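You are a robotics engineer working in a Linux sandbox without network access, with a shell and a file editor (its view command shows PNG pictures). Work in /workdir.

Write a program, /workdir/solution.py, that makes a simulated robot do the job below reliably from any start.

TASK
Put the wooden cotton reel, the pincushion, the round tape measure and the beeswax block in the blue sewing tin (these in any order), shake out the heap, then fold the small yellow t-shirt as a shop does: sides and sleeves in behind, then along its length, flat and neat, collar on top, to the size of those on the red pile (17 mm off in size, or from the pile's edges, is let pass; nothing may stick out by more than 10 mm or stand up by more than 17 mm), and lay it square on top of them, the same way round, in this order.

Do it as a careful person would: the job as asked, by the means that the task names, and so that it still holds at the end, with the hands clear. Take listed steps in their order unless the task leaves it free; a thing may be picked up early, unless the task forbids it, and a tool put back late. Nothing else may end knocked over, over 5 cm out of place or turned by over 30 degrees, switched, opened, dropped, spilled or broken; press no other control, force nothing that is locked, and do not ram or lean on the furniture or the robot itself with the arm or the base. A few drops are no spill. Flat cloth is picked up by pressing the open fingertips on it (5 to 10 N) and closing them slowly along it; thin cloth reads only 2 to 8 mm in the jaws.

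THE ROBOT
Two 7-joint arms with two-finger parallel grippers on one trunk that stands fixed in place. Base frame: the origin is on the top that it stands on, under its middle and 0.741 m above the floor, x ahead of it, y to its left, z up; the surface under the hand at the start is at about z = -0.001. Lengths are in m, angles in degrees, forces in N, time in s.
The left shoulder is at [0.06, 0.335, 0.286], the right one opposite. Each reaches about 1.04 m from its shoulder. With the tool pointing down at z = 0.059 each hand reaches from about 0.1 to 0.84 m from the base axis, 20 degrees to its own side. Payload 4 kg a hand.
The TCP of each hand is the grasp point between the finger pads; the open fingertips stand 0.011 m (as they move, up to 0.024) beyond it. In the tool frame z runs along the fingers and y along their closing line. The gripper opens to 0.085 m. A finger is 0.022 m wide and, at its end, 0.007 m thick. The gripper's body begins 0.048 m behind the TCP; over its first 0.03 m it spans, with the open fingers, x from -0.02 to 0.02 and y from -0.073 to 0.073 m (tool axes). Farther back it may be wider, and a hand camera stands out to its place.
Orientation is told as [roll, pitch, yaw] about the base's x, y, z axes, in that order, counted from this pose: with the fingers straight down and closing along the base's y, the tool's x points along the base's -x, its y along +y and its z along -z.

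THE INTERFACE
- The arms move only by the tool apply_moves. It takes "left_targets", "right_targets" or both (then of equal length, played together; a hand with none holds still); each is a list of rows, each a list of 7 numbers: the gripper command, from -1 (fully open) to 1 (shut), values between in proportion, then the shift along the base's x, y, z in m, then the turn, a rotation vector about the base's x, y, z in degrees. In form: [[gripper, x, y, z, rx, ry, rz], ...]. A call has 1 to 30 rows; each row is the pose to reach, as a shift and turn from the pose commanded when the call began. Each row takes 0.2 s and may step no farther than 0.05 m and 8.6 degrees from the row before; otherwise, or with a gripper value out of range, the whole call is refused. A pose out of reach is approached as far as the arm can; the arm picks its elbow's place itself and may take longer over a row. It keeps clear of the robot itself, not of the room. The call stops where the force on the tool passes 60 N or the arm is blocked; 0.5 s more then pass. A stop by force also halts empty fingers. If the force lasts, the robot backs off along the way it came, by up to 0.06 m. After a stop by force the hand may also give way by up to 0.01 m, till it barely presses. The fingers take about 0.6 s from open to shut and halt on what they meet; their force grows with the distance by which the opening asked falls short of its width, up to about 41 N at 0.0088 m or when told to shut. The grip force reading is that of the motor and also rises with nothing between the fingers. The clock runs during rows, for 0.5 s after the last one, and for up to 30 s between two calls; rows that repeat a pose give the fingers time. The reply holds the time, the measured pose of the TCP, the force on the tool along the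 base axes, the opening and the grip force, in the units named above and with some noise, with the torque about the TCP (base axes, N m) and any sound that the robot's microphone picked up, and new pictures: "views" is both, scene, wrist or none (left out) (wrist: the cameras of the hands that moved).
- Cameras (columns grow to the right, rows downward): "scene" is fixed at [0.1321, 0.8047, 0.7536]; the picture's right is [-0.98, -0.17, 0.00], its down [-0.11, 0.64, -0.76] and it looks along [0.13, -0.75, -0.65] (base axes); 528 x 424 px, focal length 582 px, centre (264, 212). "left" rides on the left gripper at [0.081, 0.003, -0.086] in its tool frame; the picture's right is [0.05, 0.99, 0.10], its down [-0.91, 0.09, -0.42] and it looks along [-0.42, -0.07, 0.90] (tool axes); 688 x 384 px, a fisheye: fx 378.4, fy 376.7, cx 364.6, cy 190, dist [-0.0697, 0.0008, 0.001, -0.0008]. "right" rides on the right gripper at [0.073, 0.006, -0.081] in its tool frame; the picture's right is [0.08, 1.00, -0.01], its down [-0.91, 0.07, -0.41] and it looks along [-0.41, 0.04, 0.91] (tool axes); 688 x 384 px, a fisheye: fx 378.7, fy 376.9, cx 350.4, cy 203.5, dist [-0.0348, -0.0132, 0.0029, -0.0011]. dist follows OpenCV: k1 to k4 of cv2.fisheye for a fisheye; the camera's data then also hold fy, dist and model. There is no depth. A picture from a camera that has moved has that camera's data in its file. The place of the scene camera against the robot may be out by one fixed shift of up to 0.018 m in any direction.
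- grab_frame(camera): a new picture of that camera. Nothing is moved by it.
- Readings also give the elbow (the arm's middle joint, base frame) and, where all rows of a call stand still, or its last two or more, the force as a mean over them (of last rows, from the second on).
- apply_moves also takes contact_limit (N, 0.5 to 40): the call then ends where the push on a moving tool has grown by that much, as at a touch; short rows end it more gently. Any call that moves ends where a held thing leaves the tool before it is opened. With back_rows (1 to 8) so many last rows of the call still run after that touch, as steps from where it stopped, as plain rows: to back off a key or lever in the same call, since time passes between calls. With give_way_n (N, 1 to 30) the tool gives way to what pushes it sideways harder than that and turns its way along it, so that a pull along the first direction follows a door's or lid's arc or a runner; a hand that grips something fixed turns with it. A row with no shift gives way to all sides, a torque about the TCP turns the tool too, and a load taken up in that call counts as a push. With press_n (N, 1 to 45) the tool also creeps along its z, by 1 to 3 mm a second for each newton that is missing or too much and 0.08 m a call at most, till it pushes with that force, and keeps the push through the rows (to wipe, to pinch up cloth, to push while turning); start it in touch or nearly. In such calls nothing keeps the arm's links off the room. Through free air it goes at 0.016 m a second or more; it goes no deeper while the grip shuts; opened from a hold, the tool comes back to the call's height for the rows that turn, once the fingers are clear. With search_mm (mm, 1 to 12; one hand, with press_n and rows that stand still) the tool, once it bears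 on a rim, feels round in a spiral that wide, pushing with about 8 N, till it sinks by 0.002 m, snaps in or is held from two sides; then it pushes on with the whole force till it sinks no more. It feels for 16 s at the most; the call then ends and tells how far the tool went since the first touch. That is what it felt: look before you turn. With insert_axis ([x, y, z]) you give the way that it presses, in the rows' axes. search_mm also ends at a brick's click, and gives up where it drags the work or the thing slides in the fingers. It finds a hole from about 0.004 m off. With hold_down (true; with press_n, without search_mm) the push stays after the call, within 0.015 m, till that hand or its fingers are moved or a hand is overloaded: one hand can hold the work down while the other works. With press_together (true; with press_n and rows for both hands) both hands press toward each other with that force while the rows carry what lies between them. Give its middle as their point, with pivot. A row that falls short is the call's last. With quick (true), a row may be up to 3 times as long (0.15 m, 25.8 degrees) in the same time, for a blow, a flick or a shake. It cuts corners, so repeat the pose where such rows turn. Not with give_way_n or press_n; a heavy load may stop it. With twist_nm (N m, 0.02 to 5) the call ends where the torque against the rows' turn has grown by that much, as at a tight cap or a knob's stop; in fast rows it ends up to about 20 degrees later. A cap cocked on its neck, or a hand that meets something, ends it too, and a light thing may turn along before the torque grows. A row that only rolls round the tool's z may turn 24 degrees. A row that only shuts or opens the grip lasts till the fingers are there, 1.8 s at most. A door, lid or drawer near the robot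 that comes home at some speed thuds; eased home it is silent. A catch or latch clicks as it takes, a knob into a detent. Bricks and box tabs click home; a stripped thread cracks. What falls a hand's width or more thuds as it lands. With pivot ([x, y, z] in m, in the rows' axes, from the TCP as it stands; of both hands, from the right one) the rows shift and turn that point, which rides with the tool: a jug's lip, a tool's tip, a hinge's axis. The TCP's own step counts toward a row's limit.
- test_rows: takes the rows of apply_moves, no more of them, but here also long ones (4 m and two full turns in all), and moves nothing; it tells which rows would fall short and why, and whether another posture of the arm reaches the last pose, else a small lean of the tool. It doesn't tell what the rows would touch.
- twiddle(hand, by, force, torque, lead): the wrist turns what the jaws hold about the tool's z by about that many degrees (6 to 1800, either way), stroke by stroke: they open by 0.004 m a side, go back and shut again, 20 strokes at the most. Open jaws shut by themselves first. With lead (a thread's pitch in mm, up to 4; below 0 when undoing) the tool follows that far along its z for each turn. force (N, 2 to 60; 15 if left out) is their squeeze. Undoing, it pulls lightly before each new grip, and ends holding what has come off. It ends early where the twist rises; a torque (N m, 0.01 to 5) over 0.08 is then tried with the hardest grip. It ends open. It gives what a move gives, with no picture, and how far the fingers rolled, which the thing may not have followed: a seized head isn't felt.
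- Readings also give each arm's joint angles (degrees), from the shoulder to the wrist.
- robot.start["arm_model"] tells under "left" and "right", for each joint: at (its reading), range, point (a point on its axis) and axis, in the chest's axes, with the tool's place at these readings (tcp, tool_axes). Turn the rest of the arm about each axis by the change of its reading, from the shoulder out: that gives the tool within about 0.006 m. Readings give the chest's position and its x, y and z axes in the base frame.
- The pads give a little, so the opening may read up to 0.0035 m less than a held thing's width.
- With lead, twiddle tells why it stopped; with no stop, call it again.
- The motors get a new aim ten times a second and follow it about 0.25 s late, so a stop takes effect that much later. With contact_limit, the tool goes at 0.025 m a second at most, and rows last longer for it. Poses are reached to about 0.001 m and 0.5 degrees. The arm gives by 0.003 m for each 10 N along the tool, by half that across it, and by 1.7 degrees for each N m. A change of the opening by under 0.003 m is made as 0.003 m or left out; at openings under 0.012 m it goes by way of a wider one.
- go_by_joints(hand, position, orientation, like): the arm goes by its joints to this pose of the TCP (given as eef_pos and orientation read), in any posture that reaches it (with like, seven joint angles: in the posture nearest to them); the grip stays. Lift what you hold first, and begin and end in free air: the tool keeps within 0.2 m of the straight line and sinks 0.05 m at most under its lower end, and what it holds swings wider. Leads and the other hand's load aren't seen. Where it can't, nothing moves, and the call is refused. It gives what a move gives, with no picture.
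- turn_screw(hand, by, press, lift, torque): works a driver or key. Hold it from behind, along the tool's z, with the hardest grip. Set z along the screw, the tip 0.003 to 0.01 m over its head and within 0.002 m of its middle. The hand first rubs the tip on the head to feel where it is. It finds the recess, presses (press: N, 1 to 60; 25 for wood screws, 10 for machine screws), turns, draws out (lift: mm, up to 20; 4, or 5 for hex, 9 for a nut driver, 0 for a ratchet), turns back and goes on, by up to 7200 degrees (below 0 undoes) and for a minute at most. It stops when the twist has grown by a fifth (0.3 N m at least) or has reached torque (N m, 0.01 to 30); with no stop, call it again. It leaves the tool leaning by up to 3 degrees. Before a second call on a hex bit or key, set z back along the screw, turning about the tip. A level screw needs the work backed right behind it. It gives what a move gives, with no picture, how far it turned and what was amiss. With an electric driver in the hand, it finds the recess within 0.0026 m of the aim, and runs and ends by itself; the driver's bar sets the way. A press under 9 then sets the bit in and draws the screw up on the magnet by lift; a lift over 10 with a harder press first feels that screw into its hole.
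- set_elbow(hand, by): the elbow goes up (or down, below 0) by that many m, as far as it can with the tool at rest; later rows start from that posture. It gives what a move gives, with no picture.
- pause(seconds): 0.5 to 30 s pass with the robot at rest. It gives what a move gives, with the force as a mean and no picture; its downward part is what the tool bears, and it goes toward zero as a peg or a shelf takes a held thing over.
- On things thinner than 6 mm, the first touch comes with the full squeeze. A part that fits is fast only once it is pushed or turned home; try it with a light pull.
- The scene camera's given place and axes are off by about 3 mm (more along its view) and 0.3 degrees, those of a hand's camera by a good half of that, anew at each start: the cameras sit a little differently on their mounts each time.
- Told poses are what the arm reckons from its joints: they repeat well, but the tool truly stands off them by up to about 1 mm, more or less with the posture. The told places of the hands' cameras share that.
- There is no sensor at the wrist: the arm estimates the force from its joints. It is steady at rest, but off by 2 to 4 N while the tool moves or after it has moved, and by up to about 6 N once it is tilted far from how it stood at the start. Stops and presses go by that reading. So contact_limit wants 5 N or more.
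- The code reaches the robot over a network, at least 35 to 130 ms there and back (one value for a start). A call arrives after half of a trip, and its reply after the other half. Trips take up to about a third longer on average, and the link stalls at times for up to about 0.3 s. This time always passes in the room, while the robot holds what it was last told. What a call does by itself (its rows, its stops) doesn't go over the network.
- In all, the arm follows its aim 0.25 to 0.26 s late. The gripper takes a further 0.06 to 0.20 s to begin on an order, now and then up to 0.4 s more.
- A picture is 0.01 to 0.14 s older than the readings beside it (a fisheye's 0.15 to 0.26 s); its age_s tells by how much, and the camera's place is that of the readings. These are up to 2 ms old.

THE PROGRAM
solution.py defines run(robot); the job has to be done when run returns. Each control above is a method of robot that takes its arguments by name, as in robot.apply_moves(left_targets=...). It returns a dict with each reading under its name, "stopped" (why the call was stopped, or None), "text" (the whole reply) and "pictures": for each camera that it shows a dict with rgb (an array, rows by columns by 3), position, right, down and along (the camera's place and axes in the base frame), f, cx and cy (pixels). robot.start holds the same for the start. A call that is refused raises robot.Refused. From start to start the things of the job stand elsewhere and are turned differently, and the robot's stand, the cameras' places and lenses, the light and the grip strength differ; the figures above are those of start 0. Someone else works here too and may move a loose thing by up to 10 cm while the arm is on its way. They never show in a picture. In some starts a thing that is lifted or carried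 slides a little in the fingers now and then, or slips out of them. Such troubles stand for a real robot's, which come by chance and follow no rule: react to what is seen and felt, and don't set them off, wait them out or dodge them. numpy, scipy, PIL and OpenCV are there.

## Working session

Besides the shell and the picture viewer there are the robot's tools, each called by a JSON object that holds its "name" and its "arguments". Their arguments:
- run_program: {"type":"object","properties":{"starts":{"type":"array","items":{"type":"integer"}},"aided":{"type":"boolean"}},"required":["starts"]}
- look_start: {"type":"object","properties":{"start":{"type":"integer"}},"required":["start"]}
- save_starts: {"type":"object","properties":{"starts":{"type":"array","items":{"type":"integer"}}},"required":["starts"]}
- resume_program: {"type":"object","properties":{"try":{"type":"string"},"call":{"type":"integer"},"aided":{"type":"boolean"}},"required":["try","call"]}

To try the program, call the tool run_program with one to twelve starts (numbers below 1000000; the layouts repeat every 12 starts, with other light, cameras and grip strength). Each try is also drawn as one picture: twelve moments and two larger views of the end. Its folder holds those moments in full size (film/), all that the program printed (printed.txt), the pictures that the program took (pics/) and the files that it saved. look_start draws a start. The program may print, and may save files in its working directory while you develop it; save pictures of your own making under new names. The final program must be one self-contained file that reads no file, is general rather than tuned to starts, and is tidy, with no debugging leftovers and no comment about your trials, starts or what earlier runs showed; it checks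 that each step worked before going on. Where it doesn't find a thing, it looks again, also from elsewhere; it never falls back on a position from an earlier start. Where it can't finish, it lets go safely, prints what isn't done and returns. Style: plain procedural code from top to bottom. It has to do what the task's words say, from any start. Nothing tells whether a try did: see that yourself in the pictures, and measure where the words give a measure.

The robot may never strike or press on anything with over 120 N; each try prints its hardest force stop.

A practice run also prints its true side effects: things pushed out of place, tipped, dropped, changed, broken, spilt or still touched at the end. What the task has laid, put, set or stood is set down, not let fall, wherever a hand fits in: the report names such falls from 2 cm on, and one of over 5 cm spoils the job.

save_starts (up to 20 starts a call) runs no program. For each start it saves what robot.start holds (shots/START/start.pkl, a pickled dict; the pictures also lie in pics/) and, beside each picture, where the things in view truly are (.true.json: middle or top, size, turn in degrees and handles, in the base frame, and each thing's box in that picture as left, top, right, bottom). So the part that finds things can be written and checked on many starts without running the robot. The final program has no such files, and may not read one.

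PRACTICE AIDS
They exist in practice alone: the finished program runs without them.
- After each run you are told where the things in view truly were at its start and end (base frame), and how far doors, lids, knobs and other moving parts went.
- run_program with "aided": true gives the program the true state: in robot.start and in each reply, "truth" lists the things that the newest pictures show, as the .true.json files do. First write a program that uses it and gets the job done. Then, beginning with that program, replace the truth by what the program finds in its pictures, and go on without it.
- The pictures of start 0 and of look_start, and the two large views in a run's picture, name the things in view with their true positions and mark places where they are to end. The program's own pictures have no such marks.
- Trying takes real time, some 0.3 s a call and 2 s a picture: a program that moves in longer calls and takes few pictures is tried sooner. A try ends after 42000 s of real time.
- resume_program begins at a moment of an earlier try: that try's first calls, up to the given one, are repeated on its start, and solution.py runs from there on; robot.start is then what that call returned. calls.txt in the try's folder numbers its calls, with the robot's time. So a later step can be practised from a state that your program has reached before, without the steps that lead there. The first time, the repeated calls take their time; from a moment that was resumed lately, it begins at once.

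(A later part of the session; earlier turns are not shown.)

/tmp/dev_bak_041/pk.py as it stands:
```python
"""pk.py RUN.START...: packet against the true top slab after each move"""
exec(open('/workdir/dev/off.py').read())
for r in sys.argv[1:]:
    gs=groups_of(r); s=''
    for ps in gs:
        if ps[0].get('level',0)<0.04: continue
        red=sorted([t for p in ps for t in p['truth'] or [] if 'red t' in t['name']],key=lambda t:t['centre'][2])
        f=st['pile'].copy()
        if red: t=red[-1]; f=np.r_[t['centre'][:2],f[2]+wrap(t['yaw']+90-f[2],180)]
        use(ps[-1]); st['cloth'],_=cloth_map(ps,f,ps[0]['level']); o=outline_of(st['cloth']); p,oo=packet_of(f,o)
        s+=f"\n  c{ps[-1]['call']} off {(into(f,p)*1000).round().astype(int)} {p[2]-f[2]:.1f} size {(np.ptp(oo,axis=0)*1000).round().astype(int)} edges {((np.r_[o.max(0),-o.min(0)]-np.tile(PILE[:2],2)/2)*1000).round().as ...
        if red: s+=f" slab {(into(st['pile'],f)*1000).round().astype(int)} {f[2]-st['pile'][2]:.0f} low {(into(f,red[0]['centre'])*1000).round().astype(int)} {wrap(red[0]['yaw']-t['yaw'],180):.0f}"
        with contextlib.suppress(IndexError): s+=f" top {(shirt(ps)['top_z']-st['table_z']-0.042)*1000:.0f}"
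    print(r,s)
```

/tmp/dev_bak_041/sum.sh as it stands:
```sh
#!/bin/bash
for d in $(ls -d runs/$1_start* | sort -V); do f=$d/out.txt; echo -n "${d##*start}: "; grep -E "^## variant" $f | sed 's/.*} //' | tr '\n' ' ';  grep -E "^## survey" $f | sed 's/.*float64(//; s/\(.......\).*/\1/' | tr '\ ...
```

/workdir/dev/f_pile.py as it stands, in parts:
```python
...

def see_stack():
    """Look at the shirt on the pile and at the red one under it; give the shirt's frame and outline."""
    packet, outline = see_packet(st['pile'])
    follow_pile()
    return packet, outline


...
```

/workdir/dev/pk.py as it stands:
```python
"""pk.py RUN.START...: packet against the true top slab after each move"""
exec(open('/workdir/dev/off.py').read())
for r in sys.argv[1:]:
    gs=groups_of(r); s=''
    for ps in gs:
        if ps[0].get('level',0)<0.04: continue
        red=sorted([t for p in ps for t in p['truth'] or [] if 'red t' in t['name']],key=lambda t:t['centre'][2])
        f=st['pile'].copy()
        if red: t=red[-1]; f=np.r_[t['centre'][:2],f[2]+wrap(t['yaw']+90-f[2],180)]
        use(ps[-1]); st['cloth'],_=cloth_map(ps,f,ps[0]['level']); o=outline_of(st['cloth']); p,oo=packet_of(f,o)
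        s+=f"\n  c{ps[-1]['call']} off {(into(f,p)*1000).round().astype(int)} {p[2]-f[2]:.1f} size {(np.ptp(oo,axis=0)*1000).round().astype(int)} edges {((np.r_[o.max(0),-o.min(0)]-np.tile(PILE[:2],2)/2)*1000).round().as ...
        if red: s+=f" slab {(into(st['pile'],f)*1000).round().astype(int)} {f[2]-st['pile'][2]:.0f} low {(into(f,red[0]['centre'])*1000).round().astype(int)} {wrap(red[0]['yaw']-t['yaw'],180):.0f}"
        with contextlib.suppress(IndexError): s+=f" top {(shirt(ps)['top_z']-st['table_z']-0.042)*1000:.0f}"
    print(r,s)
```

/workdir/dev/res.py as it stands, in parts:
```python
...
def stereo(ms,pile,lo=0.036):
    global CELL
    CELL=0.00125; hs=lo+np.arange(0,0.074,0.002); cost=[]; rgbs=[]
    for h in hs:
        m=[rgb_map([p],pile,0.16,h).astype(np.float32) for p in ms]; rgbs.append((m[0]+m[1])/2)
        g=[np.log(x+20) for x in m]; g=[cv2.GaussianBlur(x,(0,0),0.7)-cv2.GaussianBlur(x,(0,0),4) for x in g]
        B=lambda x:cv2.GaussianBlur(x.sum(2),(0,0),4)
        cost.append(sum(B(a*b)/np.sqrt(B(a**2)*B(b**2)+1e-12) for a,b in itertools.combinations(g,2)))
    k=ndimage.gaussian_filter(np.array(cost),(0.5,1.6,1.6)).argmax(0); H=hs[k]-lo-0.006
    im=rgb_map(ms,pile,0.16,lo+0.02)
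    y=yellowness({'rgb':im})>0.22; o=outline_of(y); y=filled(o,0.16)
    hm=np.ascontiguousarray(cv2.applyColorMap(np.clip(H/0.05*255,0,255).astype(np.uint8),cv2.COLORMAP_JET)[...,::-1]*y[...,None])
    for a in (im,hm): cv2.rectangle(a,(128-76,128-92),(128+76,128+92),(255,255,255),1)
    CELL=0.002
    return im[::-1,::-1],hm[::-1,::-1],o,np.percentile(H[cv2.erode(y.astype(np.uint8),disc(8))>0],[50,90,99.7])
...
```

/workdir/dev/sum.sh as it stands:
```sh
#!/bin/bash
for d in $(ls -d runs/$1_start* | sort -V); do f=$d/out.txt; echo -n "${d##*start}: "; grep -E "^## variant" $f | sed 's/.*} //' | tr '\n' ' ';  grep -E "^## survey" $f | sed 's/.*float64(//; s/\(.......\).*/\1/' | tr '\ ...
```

{"name": "run_program", "arguments": {"starts": [12,13,14,15,16,17,18,43,20,21,22,23], "aided": true}}

```text
start 12: the program ran to its end; ended at 551 s after 222 calls; force stops 0; side effects: none; picture: runs/043_start12/film.png
truly, at the start (base frame, m): wooden cotton reel middle [0.423, 0.25, 0.029], turned 168.0 degrees; blue sewing tin inside top [0.415, 0.13, 0.012], turned 97.0 degrees; pincushion middle [0.454, 0.296, 0.028], turned 8.0 degrees; round tape measure middle [0.363, 0.304, 0.017], turned -3.0 degrees; beeswax block middle [0.333, 0.249, 0.018], turned 60.0 degrees; small yellow t-shirt middle [0.125, 0.166, 0.029], its own corners (two of the hem, then the upper outer ends) [[0.135, 0.086, -0.002], [0.121, 0.158, -0.002], [0.223, 0.223, -0.002], [0.051, 0.104, -0.002]], the middle of its top edge [0.142, 0.253, 0.002], 21% lying open; blue sewing tin middle [0.415, 0.13, 0.025], turned 97.0 degrees; mending board middle [0.407, 0.199, 0.002], turned -83.0 degrees; dark willow basket middle [0.402, -0.233, 0.034], turned 14.0 degrees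; blue shorts middle [0.279, 0.853, 0.049], its own corners (two of the hem, then the upper outer ends) [[0.284, 0.915, 0.018], [0.205, 0.836, 0.018], [0.178, 0.845, 0.042], [0.262, 0.952, 0.021]], the middle of its top edge [0.204, 0.811, 0.062], 19% lying open; wicker basket middle [0.272, 0.846, 0.034], turned 35.0 degrees
truly, at the end (base frame, m): wooden cotton reel middle [0.444, 0.175, 0.033], turned 171.0 degrees; blue sewing tin inside top [0.411, 0.133, 0.012], turned 97.0 degrees; pincushion middle [0.375, 0.165, 0.032], turned 9.0 degrees; round tape measure middle [0.384, 0.098, 0.021], turned -2.0 degrees; beeswax block middle [0.452, 0.104, 0.022], turned 97.0 degrees; small yellow t-shirt middle [0.082, 0.528, 0.051], its own corners (two of the hem, then the upper outer ends) [[0.189, 0.533, 0.049], [0.166, 0.501, 0.047], [0.076, 0.489, 0.047], [0.092, 0.468, 0.053]], the middle of its top edge [0.184, 0.503, 0.046], 25% lying open; blue sewing tin middle [0.411, 0.133, 0.025], turned 97.0 degrees; dark willow basket middle [0.402, -0.233, 0.034], turned 14.0 degrees; folded red t-shirt middle [0.081, 0.527, 0.028], turned -99.0 degrees; mending board middle [0.402, 0.197, 0.002], turned -83.0 degrees; folded red t-shirt middle [0.08, 0.523, 0.007], turned -101.0 degrees

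start 13: the program ran to its end; ended at 711 s after 301 calls; force stops 0; side effects: none; picture: runs/043_start13/film.png
truly, at the start (base frame, m): wooden cotton reel middle [0.469, 0.173, 0.024], turned -149.0 degrees; blue sewing tin inside top [0.49, 0.042, 0.007], turned 107.0 degrees; pincushion middle [0.472, 0.23, 0.023], turned 50.0 degrees; round tape measure middle [0.393, 0.204, 0.012], turned -54.0 degrees; beeswax block middle [0.424, 0.135, 0.013], turned 85.0 degrees; small yellow t-shirt middle [0.168, 0.163, 0.024], its own corners (two of the hem, then the upper outer ends) [[0.149, 0.084, -0.006], [0.162, 0.157, -0.006], [0.28, 0.183, -0.007], [0.078, 0.129, -0.007]], the middle of its top edge [0.213, 0.239, -0.002], 21% lying open; blue sewing tin middle [0.49, 0.042, 0.021], turned 107.0 degrees; mending board middle [0.469, 0.109, -0.002], turned -73.0 degrees; dark willow basket middle [0.391, -0.208, 0.03], turned 12.0 degrees; blue shorts middle [0.417, 0.742, 0.044], its own corners (two of the hem, then the upper outer ends) [[0.432, 0.802, 0.014], [0.341, 0.737, 0.014], [0.316, 0.751, 0.038], [0.416, 0.843, 0.017]], the middle of its top edge [0.336, 0.712, 0.058], 19% lying open; wicker basket middle [0.409, 0.736, 0.03], turned 25.0 degrees
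truly, at the end (base frame, m): wooden cotton reel middle [0.519, 0.089, 0.028], turned -118.0 degrees; blue sewing tin inside top [0.494, 0.042, 0.007], turned 108.0 degrees; pincushion middle [0.455, 0.059, 0.027], turned 51.0 degrees; round tape measure middle [0.476, 0.003, 0.016], turned -54.0 degrees; beeswax block middle [0.541, 0.023, 0.017], turned 108.0 degrees; small yellow t-shirt middle [0.119, 0.525, 0.046], its own corners (two of the hem, then the upper outer ends) [[0.219, 0.53, 0.043], [0.203, 0.481, 0.043], [0.142, 0.559, 0.051], [0.132, 0.492, 0.046]], the middle of its top edge [0.215, 0.495, 0.042], 26% lying open; mending board middle [0.469, 0.109, -0.002], turned -73.0 degrees; blue sewing tin middle [0.494, 0.042, 0.021], turned 108.0 degrees; folded red t-shirt middle [0.115, 0.537, 0.024], turned -95.0 degrees; folded red t-shirt middle [0.118, 0.525, 0.002], turned -97.0 degrees; dark willow basket middle [0.391, -0.208, 0.03], turned 12.0 degrees

start 14: the program ran to its end; ended at 541 s after 218 calls; force stops 0; side effects: none; picture: runs/043_start14/film.png
truly, at the start (base frame, m): wooden cotton reel middle [0.481, 0.24, 0.027], turned 55.0 degrees; blue sewing tin inside top [0.45, 0.138, 0.01], turned -84.0 degrees; pincushion middle [0.45, 0.32, 0.026], turned -138.0 degrees; round tape measure middle [0.371, 0.301, 0.015], turned 22.0 degrees; beeswax block middle [0.368, 0.236, 0.016], turned 25.0 degrees; small yellow t-shirt middle [0.153, 0.093, 0.026], its own corners (two of the hem, then the upper outer ends) [[0.177, 0.015, -0.004], [0.151, 0.084, -0.004], [0.242, 0.165, -0.004], [0.091, 0.02, -0.004]], the middle of its top edge [0.155, 0.182, 0.0], 21% lying open; blue sewing tin middle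 [0.45, 0.138, 0.023], turned -84.0 degrees; mending board middle [0.439, 0.198, 0.0], turned -78.0 degrees; dark willow basket middle [0.403, -0.25, 0.032], turned -20.0 degrees
truly, at the end (base frame, m): wooden cotton reel middle [0.484, 0.178, 0.031], turned 52.0 degrees; blue sewing tin inside top [0.448, 0.14, 0.01], turned -84.0 degrees; pincushion middle [0.415, 0.171, 0.03], turned -139.0 degrees; round tape measure middle [0.422, 0.105, 0.019], turned 22.0 degrees; beeswax block middle [0.491, 0.114, 0.02], turned 6.0 degrees; small yellow t-shirt middle [0.119, 0.545, 0.048], its own corners (two of the hem, then the upper outer ends) [[0.216, 0.564, 0.045], [0.194, 0.524, 0.044], [0.187, 0.58, 0.046], [0.138, 0.486, 0.051]], the middle of its top edge [0.223, 0.536, 0.039], 26% lying open; blue sewing tin middle [0.448, 0.14, 0.023], turned -84.0 degrees; mending board middle [0.438, 0.198, 0.0], turned -78.0 degrees; folded red t-shirt middle [0.119, 0.545, 0.026], turned -98.0 degrees; folded red t-shirt middle [0.128, 0.532, 0.005], turned -98.0 degrees; dark willow basket middle [0.403, -0.25, 0.032], turned -20.0 degrees

start 15: the program ran to its end; ended at 769 s after 297 calls; force stops 0; side effects: none; picture: runs/043_start15/film.png
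truly, at the start (base frame, m): wooden cotton reel middle [0.513, 0.202, 0.022], turned 99.0 degrees; blue sewing tin inside top [0.463, 0.102, 0.005], turned 91.0 degrees; pincushion middle [0.515, 0.264, 0.021], turned -179.0 degrees; round tape measure middle [0.406, 0.274, 0.01], turned 10.0 degrees; beeswax block middle [0.405, 0.216, 0.011], turned -171.0 degrees; small yellow t-shirt middle [0.213, 0.087, 0.022], its own corners (two of the hem, then the upper outer ends) [[0.209, 0.006, -0.008], [0.208, 0.08, -0.008], [0.321, 0.125, -0.009], [0.13, 0.04, -0.009]], the middle of its top edge [0.246, 0.17, -0.004], 21% lying open; blue sewing tin middle [0.463, 0.102, 0.019], turned 91.0 degrees; mending board middle [0.451, 0.16, -0.004], turned -90.0 degrees; folded red t-shirt middle [0.205, 0.502, 0.022], turned -85.0 degrees; folded red t-shirt middle [0.209, 0.503, 0.0], turned -86.0 degrees; dark willow basket middle [0.346, -0.235, 0.028], turned 30.0 degrees
truly, at the end (base frame, m): wooden cotton reel middle [0.489, 0.137, 0.026], turned 104.0 degrees; blue sewing tin inside top [0.458, 0.107, 0.005], turned 90.0 degrees; pincushion middle [0.426, 0.133, 0.025], turned -179.0 degrees; round tape measure middle [0.424, 0.07, 0.014], turned 10.0 degrees; beeswax block middle [0.49, 0.077, 0.015], turned 180.0 degrees; small yellow t-shirt middle [0.203, 0.501, 0.045], its own corners (two of the hem, then the upper outer ends) [[0.309, 0.525, 0.046], [0.293, 0.485, 0.04], [0.249, 0.546, 0.047], [0.211, 0.441, 0.047]], the middle of its top edge [0.302, 0.518, 0.045], 24% lying open; mending board middle [0.451, 0.16, -0.004], turned -90.0 degrees; blue sewing tin middle [0.458, 0.107, 0.019], turned 90.0 degrees; folded red t-shirt middle [0.2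, 0.506, 0.022], turned -86.0 degrees; folded red t-shirt middle [0.209, 0.507, 0.0], turned -86.0 degrees

start 16: the program ran to its end; ended at 487 s after 177 calls; force stops 0; side effects: none; picture: runs/043_start16/film.png
truly, at the start (base frame, m): wooden cotton reel middle [0.48, -0.374, 0.022], turned -80.0 degrees; blue sewing tin inside top [0.448, -0.483, 0.005], turned 88.0 degrees; pincushion middle [0.503, -0.293, 0.021], turned -141.0 degrees; round tape measure middle [0.422, -0.298, 0.01], turned -178.0 degrees; beeswax block middle [0.394, -0.371, 0.011], turned -83.0 degrees; small yellow t-shirt middle [0.158, -0.46, 0.022], its own corners (two of the hem, then the upper outer ends) [[0.159, -0.541, -0.008], [0.154, -0.467, -0.008], [0.263, -0.415, -0.009], [0.078, -0.513, -0.009]], the middle of its top edge [0.184, -0.375, -0.004], 21% lying open; blue sewing tin middle [0.448, -0.483, 0.019], turned 88.0 degrees; blue shorts middle [0.388, 0.218, 0.042], its own corners (two of the hem, then the upper outer ends) [[0.399, 0.28, 0.011], [0.312, 0.209, 0.012], [0.286, 0.221, 0.036], [0.38, 0.319, 0.015]], the middle of its top edge [0.309, 0.184, 0.055], 19% lying open; mending board middle [0.45, -0.413, -0.004], turned -92.0 degrees; wicker basket middle [0.38, 0.212, 0.028], turned 29.0 degrees; folded red t-shirt middle [0.201, -0.106, 0.021], turned -79.0 degrees; dark willow basket middle [0.284, -0.821, 0.028], turned 0.0 degrees
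truly, at the end (base frame, m): wooden cotton reel middle [0.479, -0.452, 0.037], turned -80.0 degrees; blue sewing tin inside top [0.444, -0.484, 0.016], turned 88.0 degrees; pincushion middle [0.412, -0.449, 0.034], turned -140.0 degrees; round tape measure middle [0.41, -0.514, 0.026], turned -177.0 degrees; beeswax block middle [0.477, -0.514, 0.028], turned -92.0 degrees; small yellow t-shirt middle [0.45, -0.4, 0.006], its own corners (two of the hem, then the upper outer ends) [[0.312, -0.161, 0.009], [0.526, -0.319, 0.003], [0.41, -0.596, 0.007], [0.587, -0.263, -0.008]], the middle of its top edge [0.55, -0.519, 0.0], 52% lying open; folded red t-shirt middle [0.201, -0.106, 0.021], turned -79.0 degrees; folded red t-shirt middle [0.205, -0.105, 0.0], turned -80.0 degrees; mending board middle [0.45, -0.413, -0.004], turned -92.0 degrees; blue sewing tin middle [0.443, -0.484, 0.03], turned 88.0 degrees; blue shorts middle [0.388, 0.218, 0.042], its own corners (two of the hem, then the upper outer ends) [[0.399, 0.28, 0.011], [0.312, 0.209, 0.012], [0.286, 0.221, 0.036], [0.38, 0.319, 0.015]], the middle of its top edge [0.309, 0.184, 0.055], 19% lying open; wicker basket middle [0.38, 0.212, 0.028], turned 29.0 degrees

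start 17: the program ran to its end; ended at 551 s after 227 calls; force stops 0; side effects: none; picture: runs/043_start17/film.png
truly, at the start (base frame, m): wooden cotton reel middle [0.493, 0.154, 0.031], turned 51.0 degrees; blue sewing tin inside top [0.452, 0.039, 0.014], turned 84.0 degrees; pincushion middle [0.533, 0.203, 0.03], turned 24.0 degrees; round tape measure middle [0.419, 0.219, 0.019], turned 4.0 degrees; beeswax block middle [0.435, 0.147, 0.02], turned -155.0 degrees; small yellow t-shirt middle [0.152, 0.1, 0.031], its own corners (two of the hem, then the upper outer ends) [[0.172, 0.021, 0.001], [0.15, 0.092, 0.001], [0.243, 0.169, 0.0], [0.087, 0.03, 0.0]], the middle of its top edge [0.158, 0.189, 0.005], 21% lying open; blue sewing tin middle [0.452, 0.039, 0.028], turned 84.0 degrees; mending board middle [0.459, 0.108, 0.005], turned -96.0 degrees; folded red t-shirt middle [0.179, 0.505, 0.031], turned -104.0 degrees; dark willow basket middle [0.339, -0.324, 0.037], turned -1.0 degrees
truly, at the end (base frame, m): wooden cotton reel middle [0.408, 0.014, 0.035], turned 96.0 degrees; blue sewing tin inside top [0.448, 0.04, 0.014], turned 83.0 degrees; pincushion middle [0.475, 0.007, 0.034], turned 23.0 degrees; round tape measure middle [0.481, 0.069, 0.023], turned 3.0 degrees; beeswax block middle [0.414, 0.074, 0.024], turned 173.0 degrees; small yellow t-shirt middle [0.181, 0.504, 0.054], its own corners (two of the hem, then the upper outer ends) [[0.28, 0.494, 0.055], [0.27, 0.457, 0.052], [0.166, 0.477, 0.052], [0.198, 0.453, 0.057]], the middle of its top edge [0.275, 0.463, 0.055], 25% lying open; blue sewing tin middle [0.448, 0.04, 0.028], turned 83.0 degrees; folded red t-shirt middle [0.179, 0.505, 0.031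], turned -104.0 degrees; mending board middle [0.449, 0.109, 0.005], turned -99.0 degrees; dark willow basket middle [0.339, -0.324, 0.037], turned -1.0 degrees

start 18: the program ran to its end; ended at 685 s after 267 calls; force stops 0; side effects: none; picture: runs/043_start18/film.png
truly, at the start (base frame, m): wooden cotton reel middle [0.471, 0.147, 0.027], turned 156.0 degrees; blue sewing tin inside top [0.478, 0.024, 0.01], turned 124.0 degrees; pincushion middle [0.439, 0.198, 0.026], turned 138.0 degrees; round tape measure middle [0.38, 0.166, 0.015], turned 160.0 degrees; beeswax block middle [0.386, 0.081, 0.016], turned -141.0 degrees; small yellow t-shirt middle [0.184, 0.113, 0.026], its own corners (two of the hem, then the upper outer ends) [[0.181, 0.032, -0.004], [0.18, 0.105, -0.004], [0.292, 0.151, -0.004], [0.102, 0.064, -0.004]], the middle of its top edge [0.217, 0.196, -0.001], 21% lying open; blue sewing tin middle [0.478, 0.024, 0.023], turned 124.0 degrees; mending board middle [0.452, 0.078, 0.0], turned -67.0 degrees; dark willow basket middle [0.297, -0.299, 0.032], turned -14.0 degrees; folded red t-shirt middle [0.171, 0.513, 0.026], turned -82.0 degrees; folded red t-shirt middle [0.176, 0.515, 0.005], turned -84.0 degrees
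truly, at the end (base frame, m): wooden cotton reel middle [0.49, 0.083, 0.031], turned 156.0 degrees; blue sewing tin inside top [0.48, 0.03, 0.01], turned 124.0 degrees; pincushion middle [0.437, 0.042, 0.03], turned 93.0 degrees; round tape measure middle [0.472, -0.01, 0.019], turned 160.0 degrees; beeswax block middle [0.528, 0.025, 0.02], turned -146.0 degrees; small yellow t-shirt middle [0.169, 0.524, 0.048], its own corners (two of the hem, then the upper outer ends) [[0.267, 0.565, 0.045], [0.231, 0.502, 0.049], [0.214, 0.568, 0.052], [0.182, 0.468, 0.049]], the middle of its top edge [0.271, 0.545, 0.043], 26% lying open; blue sewing tin middle [0.48, 0.03, 0.023], turned 124.0 degrees; mending board middle [0.451, 0.077, 0.0], turned -67.0 degrees; dark willow basket middle [0.297, -0.314, 0.032], turned -18.0 degrees; folded red t-shirt middle [0.169, 0.527, 0.026], turned -85.0 degrees; folded red t-shirt middle [0.176, 0.528, 0.005], turned -85.0 degrees

start 43: the program ran to its end; ended at 864 s after 331 calls; force stops 1, the hardest at 60 N; side effects: none; picture: runs/043_start43/film.png
truly, at the start (base frame, m): wooden cotton reel middle [0.332, 0.143, 0.028], turned 35.0 degrees; blue sewing tin inside top [0.395, 0.043, 0.011], turned 142.0 degrees; pincushion middle [0.247, 0.173, 0.027], turned 81.0 degrees; round tape measure middle [0.21, 0.102, 0.016], turned 67.0 degrees; beeswax block middle [0.285, 0.079, 0.017], turned -70.0 degrees; small yellow t-shirt middle [0.171, -0.161, 0.028], its own corners (two of the hem, then the upper outer ends) [[0.237, -0.208, -0.003], [0.174, -0.169, -0.003], [0.196, -0.05, -0.003], [0.167, -0.257, -0.003]], the middle of its top edge [0.117, -0.091, 0.002], 21% lying open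; blue sewing tin middle [0.395, 0.043, 0.024], turned 142.0 degrees; mending board middle [0.33, 0.077, 0.001], turned -33.0 degrees
truly, at the end (base frame, m): wooden cotton reel middle [0.402, 0.087, 0.032], turned 35.0 degrees; blue sewing tin inside top [0.396, 0.042, 0.011], turned 142.0 degrees; pincushion middle [0.358, 0.036, 0.031], turned 80.0 degrees; round tape measure middle [0.412, -0.003, 0.02], turned 65.0 degrees; beeswax block middle [0.45, 0.054, 0.021], turned -38.0 degrees; small yellow t-shirt middle [-0.105, 0.155, 0.05], its own corners (two of the hem, then the upper outer ends) [[-0.05, 0.252, 0.047], [-0.018, 0.207, 0.047], [-0.094, 0.206, 0.049], [-0.048, 0.117, 0.056]], the middle of its top edge [-0.027, 0.22, 0.046], 26% lying open; blue sewing tin middle [0.396, 0.042, 0.024], turned 142.0 degrees; mending board middle [0.33, 0.077, 0.001], turned -33.0 degrees; folded red t-shirt middle [-0.111, 0.155, 0.027], turned -44.0 degrees; dark willow basket middle [0.517, -0.305, 0.033], turned 36.0 degrees; folded red t-shirt middle [-0.103, 0.161, 0.006], turned -46.0 degrees; blue shorts middle [-0.23, 0.429, 0.048], its own corners (two of the hem, then the upper outer ends) [[-0.21, 0.488, 0.017], [-0.305, 0.43, 0.017], [-0.33, 0.446, 0.041], [-0.223, 0.53, 0.021]], the middle of its top edge [-0.313, 0.406, 0.061], 19% lying open

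start 20: the program ran to its end; ended at 596 s after 234 calls; force stops 0; side effects: none; picture: runs/043_start20/film.png
truly, at the start (base frame, m): wooden cotton reel middle [0.518, -0.006, 0.027], turned -38.0 degrees; blue sewing tin inside top [0.421, -0.092, 0.01], turned 76.0 degrees; pincushion middle [0.519, 0.073, 0.026], turned 48.0 degrees; round tape measure middle [0.454, 0.085, 0.015], turned 134.0 degrees; beeswax block middle [0.406, 0.021, 0.016], turned -32.0 degrees; small yellow t-shirt middle [0.178, -0.023, 0.027], its own corners (two of the hem, then the upper outer ends) [[0.179, -0.104, -0.004], [0.174, -0.031, -0.004], [0.283, 0.022, -0.004], [0.098, -0.076, -0.004]], the middle of its top edge [0.205, 0.061, 0.0], 21% lying open; blue sewing tin middle [0.421, -0.092, 0.023], turned 76.0 degrees; mending board middle [0.451, -0.027, 0.0], turned -110.0 degrees; folded red t-shirt middle [0.273, 0.348, 0.026], turned -115.0 degrees; dark willow basket middle [0.268, -0.4, 0.032], turned -14.0 degrees; folded red t-shirt middle [0.271, 0.339, 0.005], turned -117.0 degrees
truly, at the end (base frame, m): wooden cotton reel middle [0.385, -0.111, 0.031], turned -37.0 degrees; blue sewing tin inside top [0.427, -0.09, 0.01], turned 75.0 degrees; pincushion middle [0.455, -0.125, 0.03], turned 92.0 degrees; round tape measure middle [0.468, -0.068, 0.019], turned 134.0 degrees; beeswax block middle [0.404, -0.049, 0.02], turned -15.0 degrees; small yellow t-shirt middle [0.273, 0.349, 0.049], its own corners (two of the hem, then the upper outer ends) [[0.383, 0.332, 0.049], [0.36, 0.289, 0.046], [0.246, 0.3, 0.045], [0.269, 0.295, 0.054]], the middle of its top edge [0.356, 0.303, 0.045], 26% lying open; folded red t-shirt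 middle [0.273, 0.348, 0.026], turned -115.0 degrees; folded red t-shirt middle [0.271, 0.339, 0.005], turned -117.0 degrees

start 21: the program ran to its end; ended at 646 s after 257 calls; force stops 0; side effects: none; picture: runs/043_start21/film.png
truly, at the start (base frame, m): wooden cotton reel middle [0.418, 0.3, 0.024], turned 77.0 degrees; blue sewing tin inside top [0.415, 0.177, 0.007], turned 111.0 degrees; pincushion middle [0.396, 0.352, 0.023], turned 87.0 degrees; round tape measure middle [0.289, 0.313, 0.012], turned -104.0 degrees; beeswax block middle [0.313, 0.256, 0.013], turned -174.0 degrees; small yellow t-shirt middle [0.102, 0.154, 0.024], its own corners (two of the hem, then the upper outer ends) [[0.108, 0.073, -0.006], [0.098, 0.146, -0.006], [0.204, 0.205, -0.007], [0.026, 0.096, -0.007]], the middle of its top edge [0.124, 0.24, -0.002], 21% lying open; blue sewing tin middle [0.415, 0.177, 0.021], turned 111.0 degrees; mending board middle [0.386, 0.233, -0.002], turned -65.0 degrees; dark willow basket middle [0.348, -0.216, 0.03], turned -11.0 degrees
truly, at the end (base frame, m): wooden cotton reel middle [0.441, 0.221, 0.028], turned 77.0 degrees; blue sewing tin inside top [0.417, 0.178, 0.007], turned 111.0 degrees; pincushion middle [0.375, 0.196, 0.027], turned 95.0 degrees; round tape measure middle [0.399, 0.14, 0.016], turned -109.0 degrees; beeswax block middle [0.462, 0.162, 0.017], turned -159.0 degrees; small yellow t-shirt middle [-0.011, 0.5, 0.046], its own corners (two of the hem, then the upper outer ends) [[0.096, 0.55, 0.051], [0.091, 0.507, 0.048], [0.003, 0.445, 0.042], [0.021, 0.453, 0.052]], the middle of its top edge [0.077, 0.519, 0.046], 27% lying open; blue sewing tin middle [0.417,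 0.178, 0.021], turned 111.0 degrees; mending board middle [0.386, 0.233, -0.002], turned -65.0 degrees; dark willow basket middle [0.348, -0.216, 0.03], turned -11.0 degrees; folded red t-shirt middle [-0.005, 0.5, 0.002], turned -78.0 degrees; blue shorts middle [0.074, 0.806, 0.044], its own corners (two of the hem, then the upper outer ends) [[0.1, 0.863, 0.013], [-0.001, 0.815, 0.014], [-0.023, 0.833, 0.038], [0.091, 0.906, 0.017]], the middle of its top edge [-0.01, 0.792, 0.057], 19% lying open

start 22: the program ran to its end; ended at 614 s after 248 calls; force stops 0; side effects: none; picture: runs/043_start22/film.png
truly, at the start (base frame, m): wooden cotton reel middle [0.477, 0.137, 0.027], turned 13.0 degrees; blue sewing tin inside top [0.41, 0.017, 0.01], turned 88.0 degrees; pincushion middle [0.461, 0.19, 0.026], turned -15.0 degrees; round tape measure middle [0.365, 0.191, 0.015], turned -57.0 degrees; beeswax block middle [0.37, 0.135, 0.016], turned -159.0 degrees; small yellow t-shirt middle [0.171, 0.076, 0.027], its own corners (two of the hem, then the upper outer ends) [[0.16, -0.005, -0.004], [0.165, 0.069, -0.004], [0.281, 0.105, -0.004], [0.084, 0.035, -0.004]], the middle of its top edge [0.21, 0.155, 0.001], 21% lying open; blue sewing tin middle [0.41, 0.017, 0.024], turned 88.0 degrees; mending board middle [0.413, 0.087, 0.001], turned -92.0 degrees; dark willow basket middle [0.314, -0.279, 0.033], turned -8.0 degrees; folded red t-shirt middle [0.191, 0.504, 0.026], turned -100.0 degrees
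truly, at the end (base frame, m): wooden cotton reel middle [0.369, -0.015, 0.031], turned 12.0 degrees; blue sewing tin inside top [0.413, 0.016, 0.01], turned 88.0 degrees; pincushion middle [0.45, -0.01, 0.03], turned -16.0 degrees; round tape measure middle [0.443, 0.042, 0.019], turned -57.0 degrees; beeswax block middle [0.386, 0.047, 0.02], turned -93.0 degrees; small yellow t-shirt middle [0.187, 0.507, 0.048], its own corners (two of the hem, then the upper outer ends) [[0.301, 0.505, 0.049], [0.282, 0.469, 0.046], [0.238, 0.557, 0.046], [0.194, 0.444, 0.052]], the middle of its top edge [0.289, 0.499, 0.05], 26% lying open; blue sewing tin middle [0.413, 0.016, 0.024], turned 88.0 degrees; mending board middle [0.413, 0.087, 0.001], turned -92.0 degrees; folded red t-shirt middle [0.191, 0.504, 0.026], turned -100.0 degrees; folded red t-shirt middle [0.192, 0.496, 0.005], turned -101.0 degrees; dark willow basket middle [0.314, -0.279, 0.033], turned -8.0 degrees

start 23: the program ran to its end; ended at 897 s after 339 calls; force stops 0; side effects: none; picture: runs/043_start23/film.png
truly, at the start (base frame, m): wooden cotton reel middle [0.36, 0.068, 0.03], turned -79.0 degrees; blue sewing tin inside top [0.39, -0.043, 0.013], turned -46.0 degrees; pincushion middle [0.321, 0.126, 0.029], turned -8.0 degrees; round tape measure middle [0.247, 0.062, 0.018], turned 72.0 degrees; beeswax block middle [0.304, 0.023, 0.019], turned 53.0 degrees; small yellow t-shirt middle [0.094, -0.114, 0.03], its own corners (two of the hem, then the upper outer ends) [[0.133, -0.186, -0.001], [0.094, -0.123, -0.001], [0.167, -0.026, -0.001], [0.048, -0.198, -0.001]], the middle of its top edge [0.079, -0.027, 0.004], 21% lying open; dark willow basket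 middle [0.471, -0.372, 0.035], turned 4.0 degrees; blue sewing tin middle [0.39, -0.043, 0.026], turned -46.0 degrees; mending board middle [0.352, 0.013, 0.003], turned -48.0 degrees
truly, at the end (base frame, m): wooden cotton reel middle [0.398, 0.008, 0.034], turned -80.0 degrees; blue sewing tin inside top [0.393, -0.043, 0.013], turned -46.0 degrees; pincushion middle [0.35, -0.042, 0.033], turned -7.0 degrees; round tape measure middle [0.392, -0.084, 0.022], turned 72.0 degrees; beeswax block middle [0.44, -0.038, 0.023], turned 44.0 degrees; small yellow t-shirt middle [-0.078, 0.172, 0.052], its own corners (two of the hem, then the upper outer ends) [[-0.018, 0.267, 0.044], [-0.009, 0.22, 0.047], [-0.063, 0.235, 0.054], [-0.034, 0.122, 0.059]], the middle of its top edge [-0.003, 0.239, 0.046], 25% lying open; blue sewing tin middle [0.393, -0.043, 0.026], turned -46.0 degrees; mending board middle [0.352, 0.013, 0.003], turned -48.0 degrees; folded red t-shirt middle [-0.084, 0.17, 0.029], turned -49.0 degrees; folded red t-shirt middle [-0.08, 0.182, 0.008], turned -49.0 degrees
```

```bash
cd /workdir; dev/sum.sh 043 900 | sed 's/ov 0[.0-9]*;//g; s/(.*) //'; R=$(echo 043.{12,13,14,15,17,18,43,20,21,22,23}); python3 dev/pk.py $R | awk '/^043/{if(p)print p; printf "%s", $0; p=""; next} {p=$0} END{print p}'; for n in 12 13 14 15 17 18 43 20 21 22 23; do echo -n "$n: "; grep -E "^## (tug|see_stack)" runs/043_start$n/out.txt | grep -B1 -A1 tug | sed -E 's/## //; s/see_stack//; s/ call [0-9]+//; s/array//g; s/, \(\[0.2[^]]*\]\)\)//; s/[][()]//g; s/0\.0//g; s/ +/ /g' | tr '\n' '|'; echo; done; grep -B3 "passed its limit" runs/043_start43/out.txt | cut -c1-200; sed -i 's/    ms=\[p for p in sh if (p.get(.group.) or 0)<0\]/&\n    red=sorted([t for p in sh[-40:]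 for t in p["truth"] or [] if "red t" in t["name"] and t["centre"][2]-st["table_z"]>0.02],key=lambda t:0)\n    if red: pile=np.r_[red[-1]["centre"][:2],pile[2]+wrap(red[-1]["yaw"]+90-pile[2],180)]/; s/(128-76,128-92),(128+76,128+92)/(128-71,128-86),(128+71,128+86)/' dev/res.py; python3 dev/res.py $R | sed 's/np.float64//'
```

```text
12: -0.0029 real total 1879;
13: -0.0064 real total 1903;
14: -0.0054 real total 1795;
15: -0.0098 real total 1988;
16: -0.0096 AGAIN: the shirt is still tangled;AGAIN: the shirt is still tangled;Not done: folding the shirt onto the pile;real total 1743;
17: -0.0006 real total 1830;
18: -0.0055 real total 2055;
20: -0.0050 real total 1891;
21: -0.0078 AGAIN: the right arm was stopped on its way;real total 1978;
22: -0.0048 real total 1883;
23: -0.0019 real total 2086;
43: -0.0038 AGAIN: the right arm was stopped on its way;AGAIN: the right arm was stopped on its way;real total 2159;
043.12   c200 off [1 4] 0.5 size [224 175] edges [-2 -2  3 -8] slab [-2 -4] -1 low [ 0 -4] -2 top 36
043.13   c250 off [11 -9] -2.4 size [215 187] edges [  7  -6 -13  14] slab [ 1 -3] -1 low [  4 -12] -2 top 34
043.14   c197 off [2 4] 2.1 size [224 194] edges [1 4 1 4] slab [-4 -2] -2 low [ 11 -12] 0 top 33
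043.15   c262 off [ 6 -1] 1.2 size [228 173] edges [ 3 -6  1 -6] slab [-12  -3] -3 low [9 0] 0 top 46
043.17   c206 off [5 0] -0.2 size [216 176] edges [-2 -4 -6 -4] slab [0 0] 2 low [ 2 -8] -1 top 38
043.18   c245 off [ 4 -3] -0.1 size [224 180] edges [ 3 -4 -2  0] slab [-4  3] 0 low [0 0] 0 top 38
043.43   c306 off [ 7 -1] -1.7 size [215 195] edges [ 3 -2 -9 12] slab [1 1] -0 low [10 -2] -2 top 40
043.20   c210 off [6 1] 0.8 size [219 181] edges [ 1  0 -6 -4] slab [-4  0] 1 low [ 2 -9] -2 top 38
043.21   c235 off [ 6 -1] 2.0 size [225 182] edges [ 3 -4 -2 -2] slab [-7  0] -2 low [ 3 -4] -1 top 51
043.22   c213 off [3 3] 0.8 size [223 184] edges [ 1  4 -2 -4] slab [-3 -2] -1 low [ 2 -8] -1 top 42
043.23   c314 off [11  3] -1.2 size [237 191] edges [14  0  1  6] slab [-7  1] 3 low [11  6] 0 top 44
12:  35, -03, 0|tug -85 1 180. -5. 36| 11, 01, 2|tug -9 -1 180. -15. 12| 0., -0., 0|
13:  33, -2 , -10|tug -86 5 180. 0. 44| 09, -06, 0|
14:  44, -18, -5|tug -88 4 180. -10. 48| 09, 02, 3|tug -9 -2 180. -15. 1| 0. , 03, 0|
15:  34, -04, -1|tug -92 1 180. 0. 34| 07, -01, 0|
17:  34, -08, -2|tug -91 2 180. -5. 36| 12, -02, 2|tug -86 0. 180. -15. 12| 05, 01, 1|
18:  36, -17, -3|tug -86 4 180. -15. 4 | 16, -03, 1|tug -92 1 180. -15. 16| -01, -03, -2|
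43:  49, 24, 6|tug -84 -4 180. 15. 56| 05, 02, -3|
20:  29, 02, 2|tug -87 -1 180. -5. 3 | 04, 03, 3|
21:  29, -15, -6|tug -83 4 180. -5. 34| 23, -1 , -1|tug -9 4 180. -15. 26| 05, -02, 1|
22:  36, 01, -3|tug -92 0. 180. 10. 36| 01, -02, 0|
23:  48, 08, 1|tug -95 -2 180. 5. 48| 04, 03, -1|
[4] snap#1 right  top 0.107 open 0.21 own [[0.237, -0.208, -0.003], [0.174, -0.169, -0.003], [0.196, -0.05, -0.003], [0.167, -0.257, -0.003]] neck [0.117, -0.091, 0.002]
[5] go_by 2s t 10.0 +2.6 | r [ 0.411 -0.025  0.522] lean 20 gap 0.0851 F [0.2, -0.8, 1.2] q [45, 10, 0, 55, 6, 96, 31]
    !! the right wrist leant on something, up to 41 N
    !! stopped (right hand): the force on the tool passed its limit at 60 N (the readings are from after the stop); the commanded pose is now the measured one
043.12 extent [-0.104 -0.086] [0.12  0.091] H med/90/max [0.02  0.026 0.052] [(0.036)]
043.13 extent [-0.1   -0.106] [0.118 0.085] H med/90/max [0.024 0.03  0.066] [(0.034)]
043.14 extent [-0.113 -0.095] [0.114 0.096] H med/90/max [0.018 0.024 0.05 ] [(0.033)]
043.15 extent [-0.11  -0.096] [0.116 0.085] H med/90/max [0.02  0.03  0.036] [(0.046)]
043.17 extent [-0.109 -0.088] [0.115 0.089] H med/90/max [0.022 0.032 0.042] [(0.038)]
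043.18 extent [-0.11  -0.095] [0.116 0.088] H med/90/max [0.016 0.024 0.045] [(0.038)]
043.43 extent [-0.103 -0.103] [0.121 0.09 ] H med/90/max [0.022 0.03  0.066] [(0.04)]
043.20 extent [-0.113 -0.085] [0.11  0.099] H med/90/max [0.022 0.028 0.034] [(0.038)]
043.21 extent [-0.111 -0.09 ] [0.115 0.09 ] H med/90/max [0.022 0.038 0.062] [(0.051)]
043.22 extent [-0.11  -0.084] [0.111 0.1  ] H med/90/max [0.022 0.03  0.044] [(0.042)]
043.23 extent [-0.114 -0.094] [0.124 0.091] H med/90/max [0.018 0.03  0.047] [(0.044)]
```

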